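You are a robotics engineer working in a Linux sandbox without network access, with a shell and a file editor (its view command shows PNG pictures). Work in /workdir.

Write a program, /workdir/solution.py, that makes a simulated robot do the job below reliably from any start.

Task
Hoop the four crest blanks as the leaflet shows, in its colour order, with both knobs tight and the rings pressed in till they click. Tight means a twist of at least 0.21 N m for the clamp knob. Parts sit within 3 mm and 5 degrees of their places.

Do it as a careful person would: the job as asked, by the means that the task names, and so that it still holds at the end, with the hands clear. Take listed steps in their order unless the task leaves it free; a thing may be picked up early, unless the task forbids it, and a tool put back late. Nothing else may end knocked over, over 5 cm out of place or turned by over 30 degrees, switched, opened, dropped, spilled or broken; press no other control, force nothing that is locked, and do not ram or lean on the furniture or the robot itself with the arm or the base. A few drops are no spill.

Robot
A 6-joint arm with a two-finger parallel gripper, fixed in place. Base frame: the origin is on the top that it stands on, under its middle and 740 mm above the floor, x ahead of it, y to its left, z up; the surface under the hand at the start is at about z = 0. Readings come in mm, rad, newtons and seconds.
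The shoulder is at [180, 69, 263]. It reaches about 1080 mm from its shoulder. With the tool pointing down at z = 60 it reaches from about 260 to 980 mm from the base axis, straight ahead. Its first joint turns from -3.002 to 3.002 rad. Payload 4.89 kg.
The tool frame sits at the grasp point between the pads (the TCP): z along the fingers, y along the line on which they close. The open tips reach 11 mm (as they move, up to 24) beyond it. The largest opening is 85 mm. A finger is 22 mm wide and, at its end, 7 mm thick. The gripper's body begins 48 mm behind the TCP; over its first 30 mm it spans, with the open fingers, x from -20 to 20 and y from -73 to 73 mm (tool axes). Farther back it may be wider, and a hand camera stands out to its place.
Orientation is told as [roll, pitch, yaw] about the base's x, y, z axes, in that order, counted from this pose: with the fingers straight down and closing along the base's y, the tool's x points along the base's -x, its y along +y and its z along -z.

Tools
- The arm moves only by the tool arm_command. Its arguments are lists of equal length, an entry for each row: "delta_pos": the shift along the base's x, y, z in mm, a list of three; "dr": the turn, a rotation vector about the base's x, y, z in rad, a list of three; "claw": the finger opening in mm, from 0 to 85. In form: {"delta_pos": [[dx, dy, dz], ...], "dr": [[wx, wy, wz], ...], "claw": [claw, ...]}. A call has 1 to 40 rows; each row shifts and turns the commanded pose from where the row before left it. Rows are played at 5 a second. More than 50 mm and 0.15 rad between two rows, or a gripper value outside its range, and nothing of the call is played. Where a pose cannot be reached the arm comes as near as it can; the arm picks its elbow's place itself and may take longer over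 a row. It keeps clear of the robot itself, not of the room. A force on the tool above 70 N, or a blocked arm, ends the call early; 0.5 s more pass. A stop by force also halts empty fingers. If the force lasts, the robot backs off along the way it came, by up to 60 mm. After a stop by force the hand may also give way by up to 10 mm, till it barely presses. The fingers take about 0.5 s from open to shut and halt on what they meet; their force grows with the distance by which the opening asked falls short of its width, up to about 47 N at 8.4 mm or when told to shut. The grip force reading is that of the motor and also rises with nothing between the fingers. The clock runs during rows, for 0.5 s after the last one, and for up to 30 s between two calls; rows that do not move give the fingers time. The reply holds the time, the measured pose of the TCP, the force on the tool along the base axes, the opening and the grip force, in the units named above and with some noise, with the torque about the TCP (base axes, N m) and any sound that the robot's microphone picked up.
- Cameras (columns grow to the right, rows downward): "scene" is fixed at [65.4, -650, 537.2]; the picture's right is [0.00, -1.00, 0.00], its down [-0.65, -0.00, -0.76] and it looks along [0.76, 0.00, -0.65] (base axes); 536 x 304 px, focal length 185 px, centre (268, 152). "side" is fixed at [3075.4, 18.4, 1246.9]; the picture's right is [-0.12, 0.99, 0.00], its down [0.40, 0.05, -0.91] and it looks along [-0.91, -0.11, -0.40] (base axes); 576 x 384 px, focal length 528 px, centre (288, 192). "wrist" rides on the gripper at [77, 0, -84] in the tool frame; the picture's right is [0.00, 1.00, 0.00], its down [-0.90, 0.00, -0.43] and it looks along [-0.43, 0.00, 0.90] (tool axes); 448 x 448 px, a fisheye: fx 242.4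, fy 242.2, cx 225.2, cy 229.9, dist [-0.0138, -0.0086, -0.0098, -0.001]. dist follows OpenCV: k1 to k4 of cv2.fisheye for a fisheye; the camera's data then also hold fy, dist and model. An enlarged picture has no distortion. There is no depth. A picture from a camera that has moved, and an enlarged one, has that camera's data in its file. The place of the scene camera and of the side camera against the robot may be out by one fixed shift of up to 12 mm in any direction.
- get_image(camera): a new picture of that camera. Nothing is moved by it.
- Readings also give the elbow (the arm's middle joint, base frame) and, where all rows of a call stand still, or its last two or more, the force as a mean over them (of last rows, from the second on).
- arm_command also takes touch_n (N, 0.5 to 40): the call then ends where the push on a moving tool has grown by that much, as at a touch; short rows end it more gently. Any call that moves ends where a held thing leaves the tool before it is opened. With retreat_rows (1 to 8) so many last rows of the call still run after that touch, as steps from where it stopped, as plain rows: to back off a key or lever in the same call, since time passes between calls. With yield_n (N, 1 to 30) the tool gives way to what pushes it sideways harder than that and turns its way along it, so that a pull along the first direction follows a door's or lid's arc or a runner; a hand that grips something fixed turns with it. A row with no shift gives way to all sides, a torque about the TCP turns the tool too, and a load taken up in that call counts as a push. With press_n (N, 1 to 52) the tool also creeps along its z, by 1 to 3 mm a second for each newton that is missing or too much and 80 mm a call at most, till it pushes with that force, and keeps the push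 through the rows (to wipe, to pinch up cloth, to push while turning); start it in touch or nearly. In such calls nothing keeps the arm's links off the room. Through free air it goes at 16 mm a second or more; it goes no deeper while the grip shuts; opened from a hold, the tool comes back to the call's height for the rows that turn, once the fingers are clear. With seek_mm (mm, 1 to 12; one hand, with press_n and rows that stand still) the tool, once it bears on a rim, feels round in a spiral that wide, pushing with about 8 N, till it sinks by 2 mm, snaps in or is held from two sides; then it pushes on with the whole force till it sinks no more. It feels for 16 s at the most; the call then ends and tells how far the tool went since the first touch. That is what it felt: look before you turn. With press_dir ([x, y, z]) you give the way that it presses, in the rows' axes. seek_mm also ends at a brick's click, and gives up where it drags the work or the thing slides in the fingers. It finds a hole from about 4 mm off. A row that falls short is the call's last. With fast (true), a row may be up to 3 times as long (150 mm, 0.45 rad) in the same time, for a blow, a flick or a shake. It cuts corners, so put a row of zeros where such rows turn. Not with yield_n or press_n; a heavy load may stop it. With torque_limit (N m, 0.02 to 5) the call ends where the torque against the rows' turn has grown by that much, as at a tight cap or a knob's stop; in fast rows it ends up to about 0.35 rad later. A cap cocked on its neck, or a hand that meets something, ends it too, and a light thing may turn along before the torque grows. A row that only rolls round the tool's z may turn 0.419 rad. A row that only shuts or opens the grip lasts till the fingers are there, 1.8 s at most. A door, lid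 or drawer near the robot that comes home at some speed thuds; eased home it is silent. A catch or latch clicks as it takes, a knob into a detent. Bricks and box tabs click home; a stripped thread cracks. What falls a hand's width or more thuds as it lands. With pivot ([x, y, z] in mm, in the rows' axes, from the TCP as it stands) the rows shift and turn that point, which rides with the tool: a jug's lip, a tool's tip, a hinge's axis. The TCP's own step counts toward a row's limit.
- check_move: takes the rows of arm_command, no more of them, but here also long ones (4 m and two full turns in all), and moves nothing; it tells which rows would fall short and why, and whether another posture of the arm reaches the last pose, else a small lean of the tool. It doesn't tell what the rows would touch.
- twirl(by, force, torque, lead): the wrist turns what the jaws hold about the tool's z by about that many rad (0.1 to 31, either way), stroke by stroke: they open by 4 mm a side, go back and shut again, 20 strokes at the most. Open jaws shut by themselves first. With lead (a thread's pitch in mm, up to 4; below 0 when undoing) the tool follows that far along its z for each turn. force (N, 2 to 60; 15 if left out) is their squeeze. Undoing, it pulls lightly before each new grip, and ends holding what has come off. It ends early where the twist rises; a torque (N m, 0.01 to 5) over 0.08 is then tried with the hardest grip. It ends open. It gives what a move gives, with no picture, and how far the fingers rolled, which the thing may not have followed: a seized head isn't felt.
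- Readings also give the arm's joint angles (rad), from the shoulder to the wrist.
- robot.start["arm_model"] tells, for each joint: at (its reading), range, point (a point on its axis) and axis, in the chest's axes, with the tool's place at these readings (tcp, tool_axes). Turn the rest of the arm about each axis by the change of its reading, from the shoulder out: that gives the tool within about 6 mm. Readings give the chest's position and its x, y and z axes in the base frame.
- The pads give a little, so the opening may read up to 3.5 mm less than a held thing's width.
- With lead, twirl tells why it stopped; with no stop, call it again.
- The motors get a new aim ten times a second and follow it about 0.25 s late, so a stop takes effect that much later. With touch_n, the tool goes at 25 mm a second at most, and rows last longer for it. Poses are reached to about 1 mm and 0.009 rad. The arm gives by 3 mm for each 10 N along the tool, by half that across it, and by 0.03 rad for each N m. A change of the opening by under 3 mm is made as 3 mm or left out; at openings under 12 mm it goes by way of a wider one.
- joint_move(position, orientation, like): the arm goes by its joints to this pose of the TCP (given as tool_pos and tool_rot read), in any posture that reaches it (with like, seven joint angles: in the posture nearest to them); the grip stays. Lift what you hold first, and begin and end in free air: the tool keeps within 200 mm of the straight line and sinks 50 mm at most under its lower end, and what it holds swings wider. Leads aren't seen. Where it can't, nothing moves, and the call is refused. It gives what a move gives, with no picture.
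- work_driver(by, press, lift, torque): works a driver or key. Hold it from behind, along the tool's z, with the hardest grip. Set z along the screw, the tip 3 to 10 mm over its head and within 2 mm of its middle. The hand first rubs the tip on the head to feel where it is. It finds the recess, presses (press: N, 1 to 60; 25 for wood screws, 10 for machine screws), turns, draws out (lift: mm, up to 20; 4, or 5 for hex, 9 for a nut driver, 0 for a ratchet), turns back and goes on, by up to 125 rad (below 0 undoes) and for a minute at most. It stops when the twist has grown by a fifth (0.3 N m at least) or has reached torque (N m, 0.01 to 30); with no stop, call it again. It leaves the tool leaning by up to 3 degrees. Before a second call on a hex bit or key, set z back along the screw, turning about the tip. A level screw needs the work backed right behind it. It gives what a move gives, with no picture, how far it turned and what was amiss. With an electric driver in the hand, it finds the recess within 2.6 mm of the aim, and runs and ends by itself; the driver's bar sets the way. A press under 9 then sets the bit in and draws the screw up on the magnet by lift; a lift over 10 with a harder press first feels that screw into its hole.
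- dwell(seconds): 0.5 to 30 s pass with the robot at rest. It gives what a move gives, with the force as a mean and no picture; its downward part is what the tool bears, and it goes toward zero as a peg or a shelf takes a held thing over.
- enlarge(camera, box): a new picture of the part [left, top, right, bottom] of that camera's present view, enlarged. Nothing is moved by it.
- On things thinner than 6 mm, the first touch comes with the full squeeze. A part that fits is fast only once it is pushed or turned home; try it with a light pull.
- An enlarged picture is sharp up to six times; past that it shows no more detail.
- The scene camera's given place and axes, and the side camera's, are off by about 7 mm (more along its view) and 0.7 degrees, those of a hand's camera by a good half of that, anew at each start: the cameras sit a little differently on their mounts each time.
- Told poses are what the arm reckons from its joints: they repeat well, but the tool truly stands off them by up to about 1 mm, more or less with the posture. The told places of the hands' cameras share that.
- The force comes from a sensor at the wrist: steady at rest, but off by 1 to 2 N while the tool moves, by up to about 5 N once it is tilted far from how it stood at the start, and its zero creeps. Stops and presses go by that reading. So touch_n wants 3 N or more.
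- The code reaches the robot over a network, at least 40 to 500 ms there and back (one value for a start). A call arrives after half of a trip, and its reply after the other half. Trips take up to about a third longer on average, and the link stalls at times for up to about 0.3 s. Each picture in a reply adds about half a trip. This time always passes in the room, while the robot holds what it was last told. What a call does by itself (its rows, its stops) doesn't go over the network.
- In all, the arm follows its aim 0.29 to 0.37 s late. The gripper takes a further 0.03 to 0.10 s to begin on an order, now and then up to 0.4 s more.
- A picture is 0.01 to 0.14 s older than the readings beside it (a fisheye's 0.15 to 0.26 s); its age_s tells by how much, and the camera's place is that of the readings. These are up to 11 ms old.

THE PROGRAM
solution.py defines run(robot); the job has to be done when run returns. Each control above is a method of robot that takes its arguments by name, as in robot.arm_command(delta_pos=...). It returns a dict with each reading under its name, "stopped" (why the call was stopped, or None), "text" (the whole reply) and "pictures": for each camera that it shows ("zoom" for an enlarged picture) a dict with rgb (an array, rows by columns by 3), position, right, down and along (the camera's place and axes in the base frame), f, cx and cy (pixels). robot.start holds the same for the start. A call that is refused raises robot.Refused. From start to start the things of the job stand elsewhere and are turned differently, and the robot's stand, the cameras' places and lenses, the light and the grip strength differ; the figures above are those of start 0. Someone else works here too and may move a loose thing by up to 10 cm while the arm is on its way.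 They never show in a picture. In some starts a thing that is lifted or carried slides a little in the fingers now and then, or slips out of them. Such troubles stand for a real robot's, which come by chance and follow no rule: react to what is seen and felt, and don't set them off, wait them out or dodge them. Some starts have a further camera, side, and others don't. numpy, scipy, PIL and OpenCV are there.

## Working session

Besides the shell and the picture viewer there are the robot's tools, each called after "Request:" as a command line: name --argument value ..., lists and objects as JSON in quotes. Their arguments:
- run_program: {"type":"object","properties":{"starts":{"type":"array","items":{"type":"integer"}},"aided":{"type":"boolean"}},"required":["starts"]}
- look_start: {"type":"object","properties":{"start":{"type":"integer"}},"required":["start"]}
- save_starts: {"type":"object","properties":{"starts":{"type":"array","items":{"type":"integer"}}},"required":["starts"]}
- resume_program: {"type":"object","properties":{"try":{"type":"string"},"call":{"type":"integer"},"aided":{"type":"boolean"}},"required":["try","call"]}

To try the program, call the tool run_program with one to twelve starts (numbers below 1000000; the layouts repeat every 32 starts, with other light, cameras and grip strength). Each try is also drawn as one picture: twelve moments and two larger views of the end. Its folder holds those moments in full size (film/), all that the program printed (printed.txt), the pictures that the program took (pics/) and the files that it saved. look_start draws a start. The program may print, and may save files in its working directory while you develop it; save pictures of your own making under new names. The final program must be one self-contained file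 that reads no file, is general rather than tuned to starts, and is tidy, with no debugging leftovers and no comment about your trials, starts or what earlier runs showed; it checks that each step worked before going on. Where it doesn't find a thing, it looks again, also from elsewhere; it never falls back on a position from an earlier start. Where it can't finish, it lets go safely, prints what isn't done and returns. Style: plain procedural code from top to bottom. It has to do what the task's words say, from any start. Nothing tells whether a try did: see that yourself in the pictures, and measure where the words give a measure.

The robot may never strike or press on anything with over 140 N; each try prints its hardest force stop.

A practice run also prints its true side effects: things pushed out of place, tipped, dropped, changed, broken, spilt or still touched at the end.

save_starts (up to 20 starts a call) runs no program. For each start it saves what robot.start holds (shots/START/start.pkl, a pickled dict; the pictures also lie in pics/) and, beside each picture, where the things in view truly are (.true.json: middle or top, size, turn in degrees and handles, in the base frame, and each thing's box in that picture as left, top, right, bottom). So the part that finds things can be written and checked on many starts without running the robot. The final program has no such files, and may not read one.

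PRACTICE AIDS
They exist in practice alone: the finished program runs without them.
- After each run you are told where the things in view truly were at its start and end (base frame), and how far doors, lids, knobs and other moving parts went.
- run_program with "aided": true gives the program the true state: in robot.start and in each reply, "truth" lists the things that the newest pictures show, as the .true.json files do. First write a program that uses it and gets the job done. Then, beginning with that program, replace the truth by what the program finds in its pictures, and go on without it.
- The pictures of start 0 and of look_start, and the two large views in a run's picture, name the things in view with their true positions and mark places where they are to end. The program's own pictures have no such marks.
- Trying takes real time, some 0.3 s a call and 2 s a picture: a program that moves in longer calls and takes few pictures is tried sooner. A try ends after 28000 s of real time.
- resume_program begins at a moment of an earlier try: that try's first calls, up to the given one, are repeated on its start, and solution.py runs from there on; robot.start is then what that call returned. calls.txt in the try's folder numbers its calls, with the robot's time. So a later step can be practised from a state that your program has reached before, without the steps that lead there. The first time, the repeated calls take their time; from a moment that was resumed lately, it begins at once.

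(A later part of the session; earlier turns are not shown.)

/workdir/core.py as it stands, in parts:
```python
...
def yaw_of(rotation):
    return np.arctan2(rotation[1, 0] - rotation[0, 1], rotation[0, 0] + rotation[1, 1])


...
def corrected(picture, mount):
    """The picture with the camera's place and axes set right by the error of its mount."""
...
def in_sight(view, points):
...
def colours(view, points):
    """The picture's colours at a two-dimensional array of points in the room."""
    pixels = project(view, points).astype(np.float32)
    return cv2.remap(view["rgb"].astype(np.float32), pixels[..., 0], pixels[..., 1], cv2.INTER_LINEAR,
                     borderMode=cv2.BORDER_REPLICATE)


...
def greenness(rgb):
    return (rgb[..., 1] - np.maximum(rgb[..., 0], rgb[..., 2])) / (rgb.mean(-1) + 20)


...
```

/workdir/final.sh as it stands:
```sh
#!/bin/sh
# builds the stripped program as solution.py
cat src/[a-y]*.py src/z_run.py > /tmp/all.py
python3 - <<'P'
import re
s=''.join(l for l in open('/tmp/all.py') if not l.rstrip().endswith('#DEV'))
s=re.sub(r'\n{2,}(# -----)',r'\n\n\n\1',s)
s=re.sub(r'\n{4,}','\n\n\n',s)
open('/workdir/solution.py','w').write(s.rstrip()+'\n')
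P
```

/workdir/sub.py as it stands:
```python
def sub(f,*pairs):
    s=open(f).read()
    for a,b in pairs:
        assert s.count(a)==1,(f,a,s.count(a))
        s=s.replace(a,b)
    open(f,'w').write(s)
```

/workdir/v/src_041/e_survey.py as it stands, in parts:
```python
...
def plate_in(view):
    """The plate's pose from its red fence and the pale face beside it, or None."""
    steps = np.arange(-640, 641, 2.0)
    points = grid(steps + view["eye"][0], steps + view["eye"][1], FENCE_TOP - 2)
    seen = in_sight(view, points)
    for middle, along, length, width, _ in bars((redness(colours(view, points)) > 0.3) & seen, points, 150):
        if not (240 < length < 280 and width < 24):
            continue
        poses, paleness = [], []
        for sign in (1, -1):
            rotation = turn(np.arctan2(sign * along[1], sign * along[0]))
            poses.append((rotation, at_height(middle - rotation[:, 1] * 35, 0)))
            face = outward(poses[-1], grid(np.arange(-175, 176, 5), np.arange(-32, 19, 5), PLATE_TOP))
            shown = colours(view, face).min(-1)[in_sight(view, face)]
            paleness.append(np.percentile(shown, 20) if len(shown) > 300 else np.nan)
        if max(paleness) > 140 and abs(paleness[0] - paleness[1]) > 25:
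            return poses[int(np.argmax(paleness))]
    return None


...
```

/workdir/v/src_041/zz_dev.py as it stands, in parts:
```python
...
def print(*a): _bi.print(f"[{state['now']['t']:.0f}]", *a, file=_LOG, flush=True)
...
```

```bash
cd /workdir && cat src/h_grip.py
```

```text
# ---------------------------------------------------------------- handling round parts

def on_plate(point):
    return (np.abs(inward(state["plate"], point))[:2] < [195, 45]).all()


def bedded(kind, pose):
    """Whether this is a disc that is not on a post or a knob, so that the finger tips can't pass below its rim."""
    height, stand = PARTS[kind]["height"], KNOB_TOP if on_plate(pose[1]) else POST_TOP
    return height < 5 and (tilt_of(pose[0]) > 0 or abs(pose[1][2] - height - stand) > 1)


def grasp_position(kind, pose, rotation):
    """The TCP's place for taking a part; at a bedded disc or a steep lean the fingers use their lower corners."""
    part, lean = PARTS[kind], lean_of(pose[0].T @ rotation)[1]
    (depth, up), aside = part["hold"], 5 * np.sign(lean) * (abs(lean) > STEEP_LEAN)
    if bedded(kind, pose):
        depth, up, aside = part["height"], 2.0, 9 * np.sign(lean)
    return outward(pose, -UP * depth) - rotation @ [aside, 0, up - tip_reach(part["width"])]


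def plate_relief():
    """Points all over the top of the plate and of what is fixed on it."""
    points = grid(np.arange(-216, 217, 1.5), np.arange(-45, 46, 1.5), 0).reshape(-1, 3)
    x, y, _ = points.T
    layers = [(np.abs(y) < 14, 4), (np.abs(x) < 195, PLATE_TOP), ((np.abs(x) < 130) & (np.abs(y - 35) < 5), FENCE_TOP),
              ((np.abs(x) < 186) & (np.abs(y) < 29), FLOOR)]
    layers += [(gap(points.T, stud) < 4, STUD_TOP) for stud in STUDS]
    layers += [((np.abs(gap(points.T, socket) - 24.3) < 1.7) & (np.abs(x - socket[0]) > 13), PLATE_TOP + COLLAR_TOP)
               for socket in SOCKETS]
    room = outward(state["plate"], points)
    layers += [(gap(room.T, place) < PARTS[kind]["width"] / 2, z)
               for kind, z in (("knob", KNOB_TOP), ("ring", RING_TOP)) for place in state["placed"][kind]]
    room[:, 2] = np.max([covered * z for covered, z in layers], 0)
    return room


def obstacles(kind, pose):
    """Points on the tops of the things round a part that stand higher than its lowest point."""
    top, radius = pose[1], PARTS[kind]["width"] / 2
    spots = [plate_relief(), state["clutter"][gap(state["clutter"].T, top) > radius + 7]]
    spots += [arc(other["top"], PARTS[other["kind"]]["width"] / 2, 80)[0] for other in state["loose"]
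              if gap(other["top"], top) > 25 and other["score"] > 0.5]
    spots = np.concatenate(spots)
    lowest = outward(pose, arc(-UP * PARTS[kind]["height"], radius, 24)[0])[:, 2].min()
    return spots[(gap(spots.T, top) < radius + 35) & (spots[:, 2] > lowest + 2.5)]


def grasp_rotation(kind, pose):
    """The hand's best rotation for taking a part: room for the fingers, the arm and the view, little lean."""
    top, width = pose[1], PARTS[kind]["width"]
    near = obstacles(kind, pose)
    failed = [yaw for place, yaw in state["misses"] if gap(place, top) < 20]
    ranked = []
    angles = [angle for angle in np.linspace(-1.0, 0.55, 32) if abs(angle) > 0.12 or not bedded(kind, pose)]
    for swing, angle in itertools.product(np.arange(-2.55, 2.6, 0.15), angles):
        rotation = pose[0] @ leaning(heading(top) + swing, angle)
        position = grasp_position(kind, pose, rotation)
        start = over(position, rotation, clear_level())
        if not (reachable(position, rotation) and reachable(start, rotation)):
            continue
        sight = np.linspace(top, outward((rotation, start), state["lens"]["eye"]), 12)
        swept = np.r_[sight, np.linspace(position, start, 5), outward((rotation, position), HAND_CORNERS)]
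        x, y, z = inward((rotation, position), near).T
        beyond = np.stack([np.abs(x) - 11, np.abs(np.abs(y) - width / 2 - 7) - 6, -tip_reach(width) - z])
        room = np.linalg.norm(np.maximum(beyond, 0), axis=0)
        again = sum(abs(np.sin(yaw - yaw_of(rotation))) < 0.4 for yaw in failed)
        cost = 0.1 * (room == 0).sum() - room.min(initial=8) - min(arm_room(position, rotation), LEAFLET_ROOM)
        cost += 25 * abs(angle) + 0.7 * abs(swing) + 20 * abs(rotation[2, 1]) - slab_room(swept).min(initial=30)
        ranked.append((cost + 4 * again, rotation))
    for _, rotation in sorted(ranked, key=lambda entry: entry[0])[:120]:
        if can_reach(grasp_position(kind, pose, rotation), rotation):
            return rotation
    raise Trouble("the " + kind + " is out of reach")


def measure(views, kind, guesses, span):
    """A round part's pose from close pictures; None if it is not there. Of two equal fits the less tilted is taken."""
    outline = round_outline(kind)
    if PARTS[kind]["flutes"]:
        guesses = [(rotation @ turn(k * np.pi / 16), top) for rotation, top in guesses for k in range(4)]
    spots = sorted((spot(views[0], guess, outline, span) for guess in guesses), key=lambda found: -found[1])
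    free = range(6 if PARTS[kind]["flutes"] else 5)
    fits = [fit(views[:1], pose, outline, free, (2.0, 1.2, 0.7, 0.7)) for pose, _ in spots[:12]]
    if len(views) > 1:
        fits = [fit(views, pose, outline, free, (3.0, 1.5, 0.7)) for pose, _ in fits]
    pose, share = max(fits, key=lambda found: sum(contrast(view, found[0], outline) for view in views)
                      - 0.06 * tilt_of(found[0][0]))
    print("  measure", kind, f"score {spots[0][1]:.2f} share {share:.2f} contrast {contrast(views[0], pose, outline):.2f}", pose[1], lean_of(pose[0]))  #DEV
    return pose if share > 0.4 and spots[0][1] > 0.3 else None


def identify(views, kind, tops, span):
    """The pose and the sort of a loose part, level or tilted, about one of these points; None if there is none."""
    tilts = [np.zeros(3)] + [angle * turn(way * np.pi / 3)[:, 0] for angle in (0.25, 0.5) for way in range(6)]
    pose = measure(views, kind, [(Rotation.from_rotvec(tilt).as_matrix(), top) for tilt in tilts for top in tops], span)
    if pose is None or tilt_of(pose[0]) > 0.9:
        return None
    seat = seen_at(views[0]["eye"], pose[1], PARTS[kind]["seat"])
    if abs(pose[1][2] - seat[2]) < 0.07 * (views[0]["eye"][2] - seat[2]) and any(
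            gap(seat, place) < 3 for place in state["placed"][kind]):
        return None
    patch = grid(np.arange(-24, 25), np.arange(-24, 25), 0)
    sort = sort_of(kind, np.linalg.norm(patch, axis=-1), colours(views[0], outward(pose, patch)) / state["white"])
    return None if sort is None else ((pose[0] @ turn(-yaw_of(pose[0])), pose[1]), sort)


def levelled(kind, pose, eye):
    """The pose set onto the nearest of the part's resting heights, or None if it does not lie level there."""
    part = PARTS[kind]
    z = part["height"] + min(part["rests"], key=lambda rest: abs(rest + part["height"] - pose[1][2]))
    if abs(pose[1][2] - z) < 2.2 + part["height"] / 12 and tilt_of(pose[0]) < 0.12:
        return np.eye(3), seen_at(eye, pose[1], z)
    return None


def locate(sighting):
    """The exact pose of a sighted part, from above it. One that does not lie level is seen from two places."""
    kind, top = sighting["kind"], sighting["top"]
    heights = [rest + PARTS[kind]["height"] for rest in PARTS[kind]["rests"]]
    views = [close_view(top, 50)]
    found = identify(views, kind, [top] + [at_height(top, z) for z in heights if abs(z - top[2]) > 6], 16)
    if found is not None and levelled(kind, found[0], views[0]["eye"]) is None:
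        rotation, position = state["aim"]
        for way in ((1, 0, 0.3), (0, 1, 0.3), (0, -1, 0.3)):
            aside = position + 45 * turn(yaw_of(rotation)) @ way
            if reachable(aside, rotation) and arm_room(aside, rotation) > LEAFLET_ROOM:
                move(aside)
                found = identify(views + [close_view(found[0][1], 50)], kind, [found[0][1]], 6)
                break
    if found is None or found[1] != sighting["sort"]:
        return None
    return levelled(kind, found[0], views[0]["eye"]) or found[0]


def search_near(kind, point):
    """Looks closely round the place where a part was last had, and notes such parts as are there."""
    state["claw"] = 85.0
    rotation = turn(yaw_of(state["plate"][0]) + np.pi / 2)
    stand_at(at_height(point + 40 * rotation[:, 0], 150), rotation)
    view = close_view(at_height(point, 20), 115)
    heights = PARTS[kind]["height"] + np.array([0, 14, 28])
    hints = []
    for z in heights:
        points, scores, _ = chart([view], z, PARTS[kind]["rims"])
        hints += [(scores[cell], seen_at(view["eye"], points[cell], heights[1])) for cell in peaks_of(scores, 0.2)]
    hints = [hint for _, hint in sorted(hints, key=lambda entry: -entry[0])]
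    hints = [hint for index, hint in enumerate(hints) if all(gap(hint, other) > 10 for other in hints[:index])]
    for hint in hints[:12][::-1]:
        found = identify([view], kind, [seen_at(view["eye"], hint, z) for z in heights], 9)
        if found is not None and leaflet_room(found[0][1]) > 10:
            (_, top), sort = found
            print("  found near", kind, top, round(tilt_of(found[0][0]), 2))  #DEV
            state["loose"] = [other for other in state["loose"] if gap(other["top"], top) > 20]
            state["loose"].append({"kind": kind, "top": top, "sort": sort, "score": 1.0})


def holds():
    return state["held"] is not None and abs(state["now"]["width"] - state["held"]["width"]) < 2.5


def resists():
    """Whether the held part stays down under a light pull."""
    start = hand()[1]
    move(start + UP * 14, step=1.0, touch_n=9)
    print("  pull", hand()[1][2] - start[2], state["now"]["ft_force"], state["now"]["stopped"])  #DEV
    return hand()[1][2] < start[2] + 4


def grip(kind, pose, rotation):
    """Lowers the fingers round a part and closes them; beside a bedded disc they go down until they touch."""
    part, position = PARTS[kind], grasp_position(kind, pose, rotation)
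    opening = state["claw"] = part["width"] + (4 if bedded(kind, pose) else 10)
    go(at_height(position, position[2] + 20), rotation)
    touched = feel_down(position[2], 1.0 if bedded(kind, pose) else 2.5, 4)
    print("  grip: touched", touched, "top up the fingers", inward(hand(), pose[1]) + UP * tip_reach(opening))  #DEV
    if inward(hand(), pose[1])[2] + tip_reach(opening) < -1:
        return False
    if touched:
        move(hand()[1] + UP * (-1 if bedded(kind, pose) else tip_reach(part["width"]) - tip_reach(opening)))
    set_claw(part["claw"])
    if abs(state["now"]["width"] - part["width"]) > 2.5:
        set_claw(opening)
        return False
    rim = carried(relative(hand(), pose), (np.eye(3), -UP * part["height"]))[1]
    state["held"] = {"kind": kind, "pose": relative(hand(), pose), "width": state["now"]["width"], "origin": hand(),
                     "opening": opening, "below": max(-rim[2], tip_reach(part["width"]) + 11 * tilt_of(rotation))}
    return True


def slide_free(kind, pose, rotation, tries):
    """Moves a disc downhill and away from its neighbours: by turns pushed at its rim and dragged by its face."""
    top, near = pose[1], obstacles(kind, pose)
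    way = max(arc([0, 0, 0], 25, 16)[0], key=lambda way: gap(near.T, top + way).min(initial=45) + way @ pose[0][:, 2]
              - on_plate(top) * way @ state["plate"][0][:, 1] + min(leaflet_room(top + way), 60))
    way = turn((0, 1, -1)[tries // 2 % 3]) @ way
    at_rim = (tries + (tilt_of(pose[0]) > 0.1)) % 2
    corner = [9 * np.sign(lean_of(pose[0].T @ rotation)[1]), 0, -tip_reach(14)]
    start = top - 1.7 * way * at_rim - rotation @ corner
    rise(clear_level())
    state["claw"] = 14.0
    go(at_height(start, clear_level()), rotation)
    touched = feel_down(start[2] - 5, 2.0, 4)
    if at_rim:
        move(hand()[1] + 2.2 * way + 0.7 * UP, step=3.0, touch_n=8)
    elif touched:
        play(np.tile(way / 10, (10, 1)), np.zeros((10, 3)), press_n=4, press_dir=[0, 0, -1])
    print("  slid", way, "rim", at_rim, "touched", touched, hand()[1] + rotation @ corner - top, state["now"]["ft_force"], state["now"]["stopped"])  #DEV
    state["last"] = kind, top + way


def approach(kind, pose):
    """Goes to above a part with the best rotation for taking it, and gives that rotation."""
    rotation = grasp_rotation(kind, pose)
    travel(over(grasp_position(kind, pose, rotation), rotation, clear_level()), rotation)
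    return rotation


def take(sighting):
    """Goes to a sighted part, looks at it closely and grips it."""
    kind, pose = sighting["kind"], (np.eye(3), sighting["top"])
    state["loose"] = [other for other in state["loose"] if gap(other["top"], sighting["top"]) > 20]
    state["claw"], state["last"] = PARTS[kind]["width"] + 10, (kind, sighting["top"])
    rotation = approach(kind, pose)
    seen, pose = pose, locate(sighting)
    if pose is None:
        state["empty"].append(sighting)
        raise Trouble("no " + kind + " where one was seen")
    if tilt_of(pose[0]) > 0 or np.linalg.norm(pose[1] - seen[1]) > 4 or bedded(kind, pose) != bedded(kind, seen):
        rotation = approach(kind, pose)
    print("  take", kind, pose[1], "bedded", bedded(kind, pose), "swing", round(wrap(yaw_of(rotation) - heading(pose[1])), 2), "lean", lean_of(rotation))  #DEV
    tries = sum(gap(place, pose[1]) < 10 for place, _ in state["misses"])
    state["misses"].append((pose[1], yaw_of(rotation)))
    if not grip(kind, pose, rotation):
        if bedded(kind, pose):
            slide_free(kind, pose, rotation, tries)
        raise Trouble("the " + kind + " was not gripped")


def off_middle():
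    """Whether the held part is a disc that sits too far aside for the fingers to pass between the collars."""
    return state["held"]["kind"] != "ring" and abs(state["held"]["pose"][1][0]) > 2.5


def regrip(kind):
    """Lays the held disc on a knob, and takes it there anew with upright fingers."""
    knob = min(state["placed"]["knob"], key=lambda place: gap(place, hand()[1]))
    hold_over(knob, along_plate(knob))
    regard_held()
    lower_onto(knob, NUDGES[0], KNOB_TOP, 4, 3)
    release(PARTS[kind]["width"] + 10)
    rise(clear_level())
    if not grip(kind, (np.eye(3), at_height(knob, KNOB_TOP + PARTS[kind]["height"])), turn(yaw_of(state["aim"][0]))):
        raise Trouble("the " + kind + " was not gripped on the knob")
    rise(clear_level())


def hold_over(place, yaws, sweep=0.0):
    """Carries the held part, level, to above the place, with the first yaw from which it can be turned by the sweep."""
    axis = state["held"]["pose"][0][:, 2]

    def pose_at(yaw, z):
        rotation = leaning(yaw, np.arctan2(axis[0], axis[2]))
        return at_height(place - rotation @ state["held"]["pose"][1], z), rotation

    def fault(yaw):
        poses = [pose_at(yaw - part * sweep, clear_level() - 25) for part in np.linspace(0, 1, 9)]
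        return 5 * sum(not reachable(*pose) for pose in poses) - min(LEAFLET_ROOM, *(arm_room(*pose) for pose in poses))

    for yaw in sorted(yaws, key=fault):
        if reachable(*pose_at(yaw, clear_level())) and can_reach(*pose_at(yaw, clear_level() - 30)):
            return travel(*pose_at(yaw, clear_level()))
    raise Trouble("the place is out of reach")


def regard_held():
    """Measures how the part sits between the fingers now."""
    held = state["held"]
    if not holds():
        raise Trouble("the " + held["kind"] + " slipped out")
    guess = carried(hand(), held["pose"])
    view = close_view(guess[1], 42)
    pose = measure([view], held["kind"], [(guess[0], guess[1] + UP * slid) for slid in (0, -2.5, 2.5, -5, 5, 8)], 9)
    if pose is None:
        raise Trouble("the " + held["kind"] + " can't be made out in the fingers")
    pose, rotation, top = relative(hand(), pose), *held["pose"]
    print("  in hand: moved", pose[1] - top, "axis", pose[0][:, 2] - rotation[:, 2], truth_in_hand())  #DEV
    if pose[0][:, 2] @ rotation[:, 2] > np.cos(0.04):
        depth = (pose[1][2] + top[2]) / 2 if abs(pose[1][2] - top[2]) < 1.5 else pose[1][2]
        pose = rotation, seen_at(inward(hand(), view["eye"]), pose[1], depth)
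    held["pose"] = pose


def lower_onto(place, nudge, rim, sink, force):
    """Centres the held part over the nudged place and lowers it until it touches. Gives the height of its underside."""
    held = state["held"]
    place = place + turn(yaw_of(state["aim"][0])) @ nudge
    axis = held["pose"][0][:, 2]
    underside = outward(held["pose"], -UP * PARTS[held["kind"]]["height"])
    rotation = leaning(yaw_of(state["aim"][0]), np.arctan2(axis[0], axis[2]))
    position = at_height(place, rim + 4) - rotation @ underside
    settle(position, rotation)
    print("  settled: off", (outward(hand(), underside) - place)[:2])  #DEV
    if held["kind"] != "knob":
        # A slight tilt about the TCP makes up for what the arm's steps leave over.
        lever, short = hand()[0] @ underside, at_height(place - outward(hand(), underside), 0)
        tilt = np.clip(np.cross(lever, short) / (lever @ lever), -0.03, 0.03) * [1, 1, 0]
        move(state["aim"][1], Rotation.from_rotvec(tilt).as_matrix() @ state["aim"][0])
        print("  tilted: off", (outward(hand(), underside) - place)[:2])  #DEV
    feel_down(position[2] - 4 - sink, 1.0, force)
    print("  lowered: off", (outward(hand(), underside) - place)[:2], "underside", outward(hand(), underside)[2].round(2))  #DEV
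    return outward(hand(), underside)[2]


def release(opening):
    if state["held"] is not None and state["held"]["kind"] in PARTS:
        # A part that has slipped out lies some way back along its path.
        back = at_height(state["held"]["origin"][1] - hand()[1], 0) * (not holds())
        state["last"] = state["held"]["kind"], hand()[1] + back * 40 / max(40, np.linalg.norm(back))
    state["held"] = None
    set_claw(opening)


def let_go():
    """Puts back what the hand still holds, opens it and lifts it clear."""
    if holds():
        rotation, position = state["held"]["origin"]
        try:
            travel(over(position, rotation, max(clear_level(), position[2] + 15)), rotation)
        except Trouble:
            position = at_height(state["aim"][1], position[2])
        with contextlib.suppress(Trouble):
            move(position - 2 * UP, step=2.0, touch_n=4)
    with contextlib.suppress(Trouble):
        if state["held"] is not None:
            release(state["held"]["opening"])
        elif state["now"]["finger_force"] > 3:
            release(min(85.0, state["now"]["width"] + 6))
        rise(clear_level())
```

```bash
cd /workdir && cat src/i_steps.py; cat sub.py; cat rep.sh
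```

```text
# ---------------------------------------------------------------- the frame

def frame_views(pose, radius):
    return [close_view(outward(pose, [x, 0, FRAME_THICK]), radius) for x in (-145, 145, -50, 50)]


def across(pose):
    """The hand's rotation that closes along the frame, with the camera away from the leaflet."""
    return pose[0] @ turn(np.pi / 2 * np.sign(pose[0][:, 0] @ state["plate"][0][:, 0]))


def look_at_frame(guess):
    """The frame's pose from above it, with its holes on the side of its y."""
    state["claw"] = 40.0
    travel(at_height(guess[1], 125), turn(yaw_of(across(guess))))
    views = frame_views(guess, 62)
    pose, _ = fit(views, guess, frame_outline, (0, 1, 2, 5), (12, 6), greenness)
    pose, share = fit(views, pose, frame_outline, range(6), (6, 3, 1.5, 1, 1), greenness)
    marks = []
    for side in (1, -1):
        mark = 0.0
        for view, stud in zip(views, STUDS):
            patch = grid(np.arange(-8, 9), np.arange(-8, 9), 0)
            rgb = np.log(colours(view, outward(pose, patch + stud * [1, side, 1] + UP * FRAME_THICK)) + 25)
            radii = np.linalg.norm(patch, axis=-1)
            mark += np.abs(rgb[radii < 3.5] - np.median(rgb[radii > 6], 0)).mean()
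        marks.append(mark)
    print("  frame", inward(state["plate"], pose[1]), "yaw", np.degrees(yaw_of(state["plate"][0].T @ pose[0])).round(2), lean_of(pose[0]) * 1e3, f"share {share:.2f}", np.array(marks))  #DEV
    if share < 0.5 or max(marks) < 2 * min(marks):
        raise Trouble("the frame is not where it was seen")
    return pose if marks[0] > marks[1] else (pose[0] @ turn(np.pi), pose[1])


def frame_seated(pose):
    ends = inward(state["plate"], outward(pose, STUDS)) - STUDS - UP * PLATE_TOP
    return np.abs(ends).max() < 2.5 and tilt_of(pose[0]) < 0.04


def take_frame(pose):
    """Grips the frame by the walls of its two middle collars and lifts it."""
    grips = []
    for angle in sorted(np.linspace(-0.2, 0.2, 9), key=abs):
        rotation = across(pose) @ leaning(0, angle)
        tips = outward(pose, UP * (FRAME_THICK + 1.5 + 11 * abs(angle)))
        grips.append((tips + tip_reach(28) * rotation[:, 2], rotation))
    position, rotation = max(grips, key=lambda choice: min(arm_room(*choice), LEAFLET_ROOM))
    go(position + UP * 22, rotation)
    if feel_down(position[2], 2.5, 5) and hand()[1][2] > position[2] + 3:
        raise Trouble("a finger met a collar")
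    set_claw(15.0)
    if abs(state["now"]["width"] - 28.2) > 3:
        raise Trouble("the frame was not gripped")
    state["held"] = {"kind": "frame", "pose": relative(hand(), pose), "width": state["now"]["width"], "origin": hand(),
                     "opening": 38.0, "below": tip_reach(28)}
    rise(clear_level())


def hand_for(pose):
    """The hand's rotation and position that bring the held thing to this pose."""
    rotation = pose[0] @ state["held"]["pose"][0].T
    return rotation, pose[1] - rotation @ state["held"]["pose"][1]


def seat_frame():
    """Turns the held frame round before the plate and lowers it over the studs."""
    plate, held = state["plate"], state["held"]
    turning_place = outward(plate, [0, -40, clear_level()])
    go(turning_place, turn(yaw_of(state["aim"][0])))
    rotation, position = hand_for((plate[0], outward(plate, UP * PLATE_TOP)))
    go(turning_place, rotation)
    for nudge in NUDGES:
        go(at_height(position, clear_level()), rotation)
        guess = carried(hand(), held["pose"])
        pose, share = fit(frame_views(guess, 42), guess, frame_outline, range(6), (8, 4, 2, 1, 0.7), greenness)
        print("  frame in hand", inward(guess, pose[1]), Rotation.from_matrix(guess[0].T @ pose[0]).as_rotvec() * 1e3, f"share {share:.2f}")  #DEV
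        if share < 0.5 or not holds():
            raise Trouble("the frame is not in the fingers as it should be")
        held["pose"] = relative(hand(), pose)
        rotation, position = hand_for((plate[0], outward(plate, nudge + UP * PLATE_TOP)))
        settle(position + UP * (STUD_TOP - PLATE_TOP + 4), rotation)
        feel_down(position[2] - 3, 1.0, 5)
        print("  frame lowered", inward(plate, outward(carried(hand(), held["pose"]), STUDS)).ravel())  #DEV
        if hand()[1][2] < position[2] + 4:
            return release(38.0)
    raise Trouble("the frame does not go over the studs")


def mount_frame():
    if state["frame"] is None:
        raise Trouble("the frame was not found")
    pose = look_at_frame(state["frame"])
    if not frame_seated(pose):
        take_frame(pose)
        seat_frame()
        if not frame_seated(look_at_frame((state["plate"][0], outward(state["plate"], UP * PLATE_TOP)))):
            raise Trouble("the frame does not lie on the plate")


def along_plate(place):
    """The two yaws that keep the fingers in the collars' gaps, the handier first."""
    yaw = yaw_of(state["plate"][0])
    return sorted((yaw, yaw + np.pi), key=lambda candidate: abs(wrap(candidate - heading(place))))


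def measure_sockets():
    """The middles of the clamped frame's sockets: each is seen from above, and an even row is laid through them."""
    plate = state["plate"]
    state["claw"] = 70.0
    offsets = []
    for socket in SOCKETS:
        place = outward(plate, socket + UP * FLOOR)
        travel(at_height(place, clear_level()), turn(along_plate(place)[0]))
        pose, share = fit([close_view(place, 45)], (plate[0], outward(plate, UP * PLATE_TOP)), window_outline,
                          (0, 1), (2, 1, 0.6), greenness)
        print("  socket", inward(plate, pose[1]), f"share {share:.2f}")  #DEV
        if share < 0.4 or not frame_seated(pose):
            raise Trouble("a socket can't be made out")
        offsets.append(inward(plate, pose[1]))
    along, sideways, _ = np.transpose(offsets)
    row = np.polyfit([socket[0] for socket in SOCKETS], sideways, 1)
    state["sockets"] = [outward(plate, socket + [along.mean(), np.polyval(row, socket[0]), FLOOR])
                        for socket in SOCKETS]


# ---------------------------------------------------------------- knobs, discs and rings

def choose(kind, place, count, sort=0):
    """Of the likeliest sightings of a kind, a part that has strayed onto the plate or else the nearest."""
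    def doubt(sighting):
        return 0.2 * sum(other["kind"] == kind and gap(other["top"], sighting["top"]) < 15 for other in state["empty"])

    found = [sighting for sighting in state["loose"] if sighting["kind"] == kind and sighting["sort"] == sort]
    found = sorted(found, key=lambda sighting: doubt(sighting) - sighting["score"])[:count]
    if not found:
        raise Trouble("no " + kind + " was found")
    return min(found, key=lambda sighting: (doubt(sighting) - on_plate(sighting["top"]), gap(sighting["top"], place)))


def height_at(place, opening, highest, lowest):
    """Feels with the finger tips for the top of what is at this place, between two heights."""
    rotation, reach = turn(along_plate(place)[0]), tip_reach(opening) + state["bias"]
    rise(clear_level())
    state["claw"] = opening
    travel(at_height(place, clear_level()), rotation)
    settle(at_height(place, highest + reach), rotation)
    feel_down(lowest + reach, 1.0, 4)
    print("  height", hand()[1][2] - reach)  #DEV
    return hand()[1][2] - reach


def knob_top(stud):
    top = height_at(stud, 18.0, STUD_TOP + PARTS["knob"]["height"] + 3, KNOB_TOP - 4)
    rise(clear_level())
    return top


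def start_knob(stud):
    """Turns a knob onto the stud under a light push, until it resists a light pull."""
    take(choose("knob", stud, len(STUDS) - len(state["placed"]["knob"])))
    for nudge in NUDGES:
        if gap(hand()[1], stud) < 15 and resists():
            return release(44.0)
        rise(clear_level())
        hold_over(stud, heading(stud) + np.array([1.3, 1.9, 0.6, 2.4, 0.0]), 18 * 0.14)
        regard_held()
        lower_onto(stud, nudge, STUD_TOP, 4, 4)
        pivot = carried(hand(), state["held"]["pose"])[1] - hand()[1]
        play(np.zeros((18, 3)), np.tile(-0.14 * UP, (18, 1)), press_n=6, press_dir=[0, 0, -1], pivot=pivot.tolist())
    raise Trouble("the knob does not take the thread")


def fit_knob(index):
    """Screws a knob down until the twist is there, and checks that it has come down on the frame.

    The tight knobs' tops also tell by how much the arm's own heights are out at the plate.
    """
    stud = outward(state["plate"], STUDS[index])
    if index == len(state["placed"]["knob"]):
        start_knob(stud)
        state["placed"]["knob"].append(stud)
    top = knob_top(stud)
    if top < KNOB_TOP - 3:
        state["placed"]["knob"].pop()
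        raise Trouble("the knob is not on its stud")
    rotation = turn(heading(stud))
    position = grasp_position("knob", (np.eye(3), at_height(stud, top)), rotation)
    state["claw"] = 44.0
    settle(position + UP * 20, rotation)
    if feel_down(position[2], 2.5, 4):
        raise Trouble("a finger met the knob")
    for _ in range(5):
        state["now"] = call("twirl", by=25, force=20, torque=KNOB_TORQUE, lead=THREAD_PITCH)
        state["aim"] = hand()
        tight = "torque asked for" in (state["now"]["stopped"] or "")
        if tight:
            break
    set_claw(44.0)
    move(at_height(stud, state["aim"][1][2]), turn(yaw_of(state["aim"][0])))
    excess = knob_top(stud) - KNOB_TOP
    if not tight or abs(excess) > 3:
        raise Trouble("the knob is not tight")
    state["bias"] += excess / (index + 1)


def sits_in(kind, place):
    """Feels whether a part of this kind is down in the socket; a ring stands a little proud until it is pressed."""
    seat = PARTS[kind]["seat"]
    if kind == "ring":
        return seat - 2 < height_at(place, 32.0, seat + 12, seat - 3) < seat + 4
    return abs(height_at(place, 4.0, PLATE_TOP + COLLAR_TOP + 5, seat - 4) - seat) < 1.7


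def fill_socket(kind, index):
    """Takes a part, lets it go once it is down between the socket's collars, and checks how it lies."""
    place, rim = state["sockets"][index], PLATE_TOP + COLLAR_TOP
    if kind == "blank":
        sighting = choose(kind, place, 1, index)
    else:
        sighting = choose(kind, place, len(SOCKETS) - index)
    if gap(sighting["top"], place) < 5 and sits_in(kind, place):
        state["loose"] = [other for other in state["loose"] if other is not sighting]
    else:
        take(sighting)
        rise(clear_level())
        for nudge in NUDGES:
            for _ in range(2):
                if off_middle():
                    regrip(kind)
                hold_over(place, along_plate(place))
                regard_held()
                if not off_middle():
                    break
            if lower_onto(place, nudge, rim, 5 if kind == "ring" else 11, 3) < rim - 1.7:
                break
        else:
            raise Trouble("the " + kind + " does not go into its socket")
        release(PARTS[kind]["width"] + 4.5)
        if not sits_in(kind, place):
            raise Trouble("the " + kind + " does not sit in its socket")
    state["placed"][kind].append(place)


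def fit_ring(index):
    """Sets a ring into its socket and presses on its top with both finger tips, harder and harder, until it clicks."""
    place = state["sockets"][index]
    if index == len(state["placed"]["ring"]):
        fill_socket("ring", index)
    elif not sits_in("ring", place):
        state["placed"]["ring"].pop()
        raise Trouble("the ring has left its socket")
    for pushes in range(1, 13):
        reply = play([-UP, -UP, 0 * UP], np.zeros((3, 3)))
        clicked = any(sound in (reply.get("heard") or "") for sound in ("snap", "click"))
        print("  pressed", hand()[1][2] - tip_reach(32), reply["ft_force"], reply.get("heard"))  #DEV
        if clicked or reply["stopped"] or reply["ft_force"][2] > 52:
            break
    play([UP * pushes] * 2, np.zeros((2, 3)))
    if not clicked and height_at(place, 32.0, RING_TOP + 8, RING_TOP - 3) > RING_TOP + 0.6:
        raise Trouble("the ring did not click")
def sub(f,*pairs):
    s=open(f).read()
    for a,b in pairs:
        assert s.count(a)==1,(f,a,s.count(a))
        s=s.replace(a,b)
    open(f,'w').write(s)
#!/bin/sh
# short report of runs
for d in "$@"; do echo "== $d $(grep -h 'END\|ROOM' $d/log.txt | cut -c1-110 | tr '\n' ' ') lowered:$(grep -c lowered $d/log.txt) calls:$(tail -1 $d/calls.log | cut -d' ' -f1)"; grep "TROUBLE\|Stopped\|Not done\|Error\|found near" $d/log.txt | cut -c1-170 | head -${N:-12}; grep -h "hardest press\|leant on\|thud\|crack" $d/calls.log | head -1 | cut -c1-300; done
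```

```bash
cd /workdir && python3 - <<'P'
from sub import sub
sub('src/e_survey.py',('''            shown = colours(view, face).min(-1)[in_sight(view, face)]
            paleness.append(np.percentile(shown, 20) if len(shown) > 300 else np.nan)
''','''            rgb, shown = colours(view, face), in_sight(view, face)
            bare = rgb.min(-1)[shown & ~ndimage.binary_dilation(greenness(rgb) > 0.08)]
            paleness.append(np.nan if shown.sum() < 300 else np.percentile(bare, 20) if len(bare) > 50 else 0.0)
'''),('''"""The plate's pose from its red fence and the pale face beside it, or None."""''','''"""The plate's pose from its red fence and the pale face beside it, on which the green frame may lie; or None."""'''))
P
./mk.sh; cat > t45.py <<'P'
# plate_in on the first wide pictures of runs, against each other
import pickle,glob,re,json,cv2,sys,numpy as np,core
from core import *
np.set_printoptions(suppress=True,precision=1,linewidth=200)
d=pickle.load(open('runs/041_start18/dump.pkl','rb')); L=d['state']['lens']
def load(f):
    j=json.load(open(f[:-3]+'json')); j['rgb']=cv2.imread(f)[...,::-1]
    v=corrected(j,np.zeros(6)); R=v['axes'].T@L['axes']; v['hand']=(R,v['eye']-R@L['eye']); v['opening']=85; return v
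for r in sys.argv[1:]:
    fs=sorted(glob.glob(r+'/pics/*wrist.png'))[1:(8 if 'start24' in r else 2)]
    for f in fs:
        p=plate_in(load(f)); print(r[5:],f[-13:-10],p and (p[1],round(np.degrees(yaw_of(p[0])))))
P
python3 t45.py runs/042_* runs/041_* runs/039_* runs/038_*
```

```text
042_start22 002 (array([ 375.1, -493.4,    0. ]), 90)
042_start23 002 (array([576.7, 124.9,   0. ]), 45)
042_start24 002 (array([ 329.4, -546.6,    0. ]), 90)
042_start24 005 None
042_start24 008 (array([ 333.3, -545.2,    0. ]), 90)
042_start24 011 (array([ 328.9, -547.7,    0. ]), 90)
042_start24 014 (array([ 332.9, -549.4,    0. ]), 91)
042_start24 017 (array([ 332.5, -546. ,    0. ]), 90)
042_start24 020 (array([ 332.4, -544.8,    0. ]), 91)
042_start25 002 None
042_start26 002 (array([ 543.4, -228.1,    0. ]), 0)
042_start27 002 (array([574.5, 118. ,   0. ]), 45)
042_start28 002 (array([ 545.1, -214.9,    0. ]), 0)
042_start29 002 (array([ 83.8, 618.2,   0. ]), -135)
042_start30 002 (array([621. , 149.3,   0. ]), 45)
042_start31 002 (array([ 553.8, -218.7,    0. ]), 0)
041_start18 002 (array([618. , -84.4,   0. ]), 135)
041_start21 002 (array([ 502.5, -121.8,    0. ]), -180)
039_start16 002 (array([ 369.2, -499.1,    0. ]), 90)
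039_start17 002 (array([325.7, 542.9,   0. ]), 90)
039_start18 002 (array([618.6, -85. ,   0. ]), 135)
039_start19 002 (array([617.9, -78.8,   0. ]), 135)
039_start20 002 (array([ 550. , -273.7,    0. ]), 0)
039_start21 002 (array([ 502.5, -121.8,    0. ]), -180)
038_start101 002 (array([164. , 613.4,   0. ]), -135)
038_start103 002 None
038_start104 002 (array([ 541.1, -281.8,    0. ]), 0)
038_start105 002 None
038_start106 002 (array([ 553.5, -223.1,    0. ]), 0)
038_start107 002 None
038_start108 002 (array([ 328.4, -545.8,    0. ]), 91)
038_start109 002 (array([ 365. , -501.5,    0. ]), 90)
```

```bash
cd /workdir && python3 t44.py runs/042_start25 runs/038_start103 runs/038_start105 runs/038_start107; for r in runs/042_start25 runs/038_start103 runs/038_start105 runs/038_start107; do head -12 $r/calls.txt | cut -c1-80 | tr '\n' ';'; echo; done
```

```text
042_start25 002 None
038_start103 002 None
038_start105 002 None
038_start107 002 None
1 1.7 s arm_command;2 1.8 s get_image;3 6.4 s arm_command;4 6.5 s get_image;5 10.9 s arm_command;6 11.0 s enlarge;7 11.1 s enlarge;8 16.9 s arm_command;9 17.0 s enlarge;10 17.1 s enlarge;11 20.7 s arm_command;12 20.8 s enlarge;
1 2.3 s arm_command;2 2.3 s get_image;3 6.9 s arm_command;4 6.9 s get_image;5 10.9 s arm_command;6 10.9 s enlarge;7 11.0 s enlarge;8 16.7 s arm_command;9 16.8 s enlarge;10 16.8 s enlarge;11 20.0 s arm_command;12 20.0 s enlarge;
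1 1.8 s arm_command;2 2.1 s get_image;3 7.0 s arm_command;4 7.3 s get_image;5 15.2 s arm_command;6 15.6 s get_image;7 23.8 s arm_command;8 24.1 s enlarge;9 24.6 s enlarge;10 30.7 s arm_command;11 31.0 s enlarge;12 31.6 s enlarge;
1 2.0 s arm_command;2 2.1 s get_image;3 6.8 s arm_command;4 7.0 s get_image;5 14.9 s arm_command;6 15.0 s get_image;7 22.8 s arm_command;8 22.9 s enlarge;9 23.1 s enlarge;10 29.0 s arm_command;11 29.2 s enlarge;12 29.4 s enlarge;
```

Request:
run_program --starts '[24]' --aided true

```text
start 24: the program ran to its end; ended at 946 s after 402 calls; force stops 0; side effects: none; picture: runs/043_start24/film.png
truly, at the start (base frame, mm): crest frame middle [354.0, -522.0, 20.0], turned -99.0 degrees; backing disc middle [425.0, -888.0, 20.0], turned 89.0 degrees; crest blank middle [304.0, -276.0, 21.0], turned 88.0 degrees; backing disc middle [350.0, -887.0, 20.0], turned 89.0 degrees; crest blank middle [454.0, -281.0, 21.0], turned 88.0 degrees; backing disc middle [275.0, -886.0, 20.0], turned 89.0 degrees; crest blank middle [229.0, -273.0, 21.0], turned 88.0 degrees; backing disc middle [200.0, -884.0, 20.0], turned 89.0 degrees; crest blank middle [379.0, -279.0, 21.0], turned 88.0 degrees; clamp knob middle [182.0, -737.0, 11.0], turned 133.0 degrees; clamp knob middle [218.0, -157.0, 11.0], turned 71.0 degrees; hoop ring middle [400.0, -797.0, 7.0], turned 77.0 degrees; hoop ring middle [466.0, -685.0, 7.0], turned 24.0 degrees; hoop ring middle [468.0, -498.0, 7.0], turned -166.0 degrees; hoop ring middle [467.0, -380.0, 7.0], turned 105.0 degrees; blank board middle [342.0, -277.0, 10.0], turned 88.0 degrees
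truly, at the end (base frame, mm): crest frame middle [324.0, -549.0, 20.0], turned 90.0 degrees; backing disc middle [324.0, -516.0, 18.0], turned 75.0 degrees; crest blank middle [325.0, -651.0, 21.0], turned 67.0 degrees; backing disc middle [325.0, -651.0, 18.0], turned 80.0 degrees; crest blank middle [324.0, -584.0, 21.0], turned 49.0 degrees; backing disc middle [324.0, -584.0, 18.0], turned 83.0 degrees; crest blank middle [324.0, -515.0, 21.0], turned 81.0 degrees; backing disc middle [323.0, -448.0, 18.0], turned 88.0 degrees; crest blank middle [325.0, -447.0, 21.0], turned 58.0 degrees; clamp knob middle [313.0, -718.0, 28.0], turned 103.0 degrees; clamp knob middle [313.0, -382.0, 28.0], turned -153.0 degrees; hoop ring middle [324.0, -447.0, 30.0], turned 63.0 degrees; hoop ring middle [324.0, -651.0, 30.0], turned 2.0 degrees; hoop ring middle [324.0, -583.0, 30.0], turned 167.0 degrees; hoop ring middle [324.0, -515.0, 30.0], turned 73.0 degrees; frame rest middle [215.0, -550.0, 6.0], turned 90.0 degrees
```

```bash
cd /workdir && ./rep.sh runs/043_start24 && grep -n "frame\|calibrate" runs/043_start24/log.txt | head -20
```

```text
== runs/043_start24 [945] END [945] ROOM [(62, 20), (200, 23), (61, 29), (64, 30), (199, 35), (59, 38)]  lowered:15 calls:402
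2:[34] calibrate 0.9786223277909739 [ 2.36  3.01 -8.97  3.14 -3.8   7.4  -3.78  3.46 -5.77] 0.06882801063713373
8:[60] stock frame [ 355.57 -522.11   12.  ]
9:[60] STEP frame 30
10:[75]   frame [ 27.85 -28.55  11.75] yaw 170.85 [27.95 -1.63  0.  ] share 0.93 [1.26 0.01]
11:[93]   frame in hand [-0.5  -2.45  0.48] [-26.13  -0.4   -3.9 ] share 0.90
12:[101]   frame lowered [-167.63   11.78   12.27  168.37   11.48   11.59]
13:[110]   frame [ 0.41  1.37 11.77] yaw -0.06 [-11.79   2.02   0.  ] share 0.92 [0.56 0.01]
```

View /workdir/runs/043_start24/film.png

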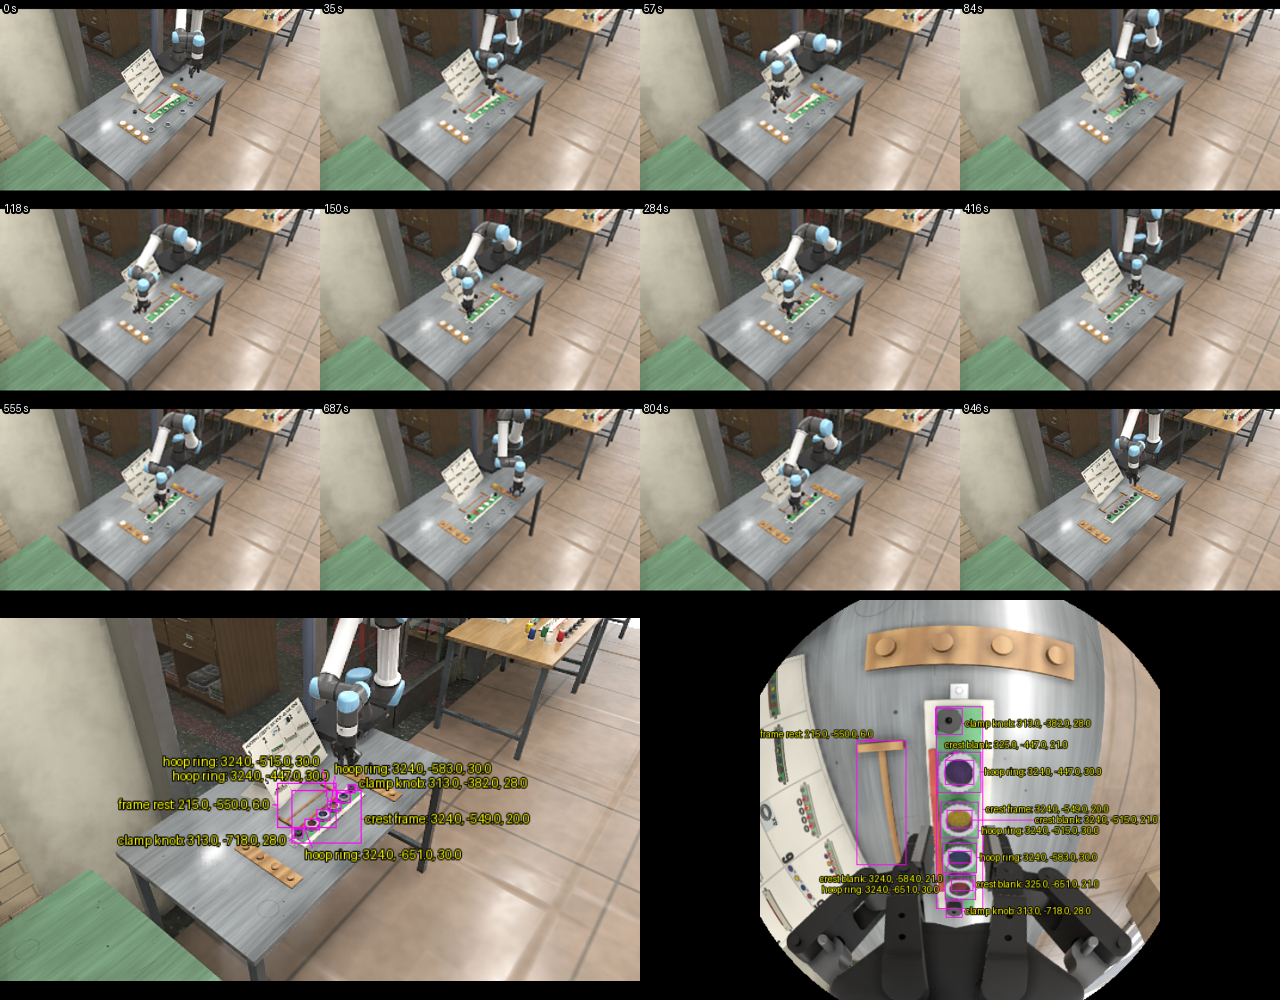

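```bash
cd /workdir && cp -r src v/src_043 && ./final.sh && python3 lint.py; cp solution.py v/solution_044.py; wc -l solution.py; awk 'length>120' solution.py | head; ls runs | sed 's/.*start//' | sort -n | uniq | tr '\n' ' '; ls shots | sort -n | tr '\n' ' '; grep -n "DEV\|truth\|open(" solution.py
```

```text
unused top ['run']
undefined top side
undefined top x
undefined top y
undefined top z
long lines 0 120 lines 1526
keys {'now': 15, 'mount': 3, 'aside': 5, 'held': 25, 'claw': 12, 'bias': 2, 'leaflet': 2, 'loose': 10, 'frame': 4, 'shoulder': 4, 'white': 6, 'lens': 5, 'looks': 2, 'order': 3, 'sockets': 3, 'aim': 30, 'misses': 3, 'clutter': 3, 'pivot': 11, 'links': 4, 'empty': 2, 'robot': 2, 'plate': 26, 'placed': 11, 'home': 2, 'last': 6}
1526 solution.py
0 1 2 3 4 5 6 7 8 9 10 11 12 13 14 15 16 17 18 19 20 21 22 23 24 25 26 27 28 29 30 31 32 33 37 38 39 41 45 46 64 65 66 67 68 69 70 71 72 73 74 75 76 77 79 96 97 98 99 100 101 102 103 104 105 106 107 108 109 110 0 1 2 3 4 5 6 7 8 9 10 11 12 13 14 15 
```

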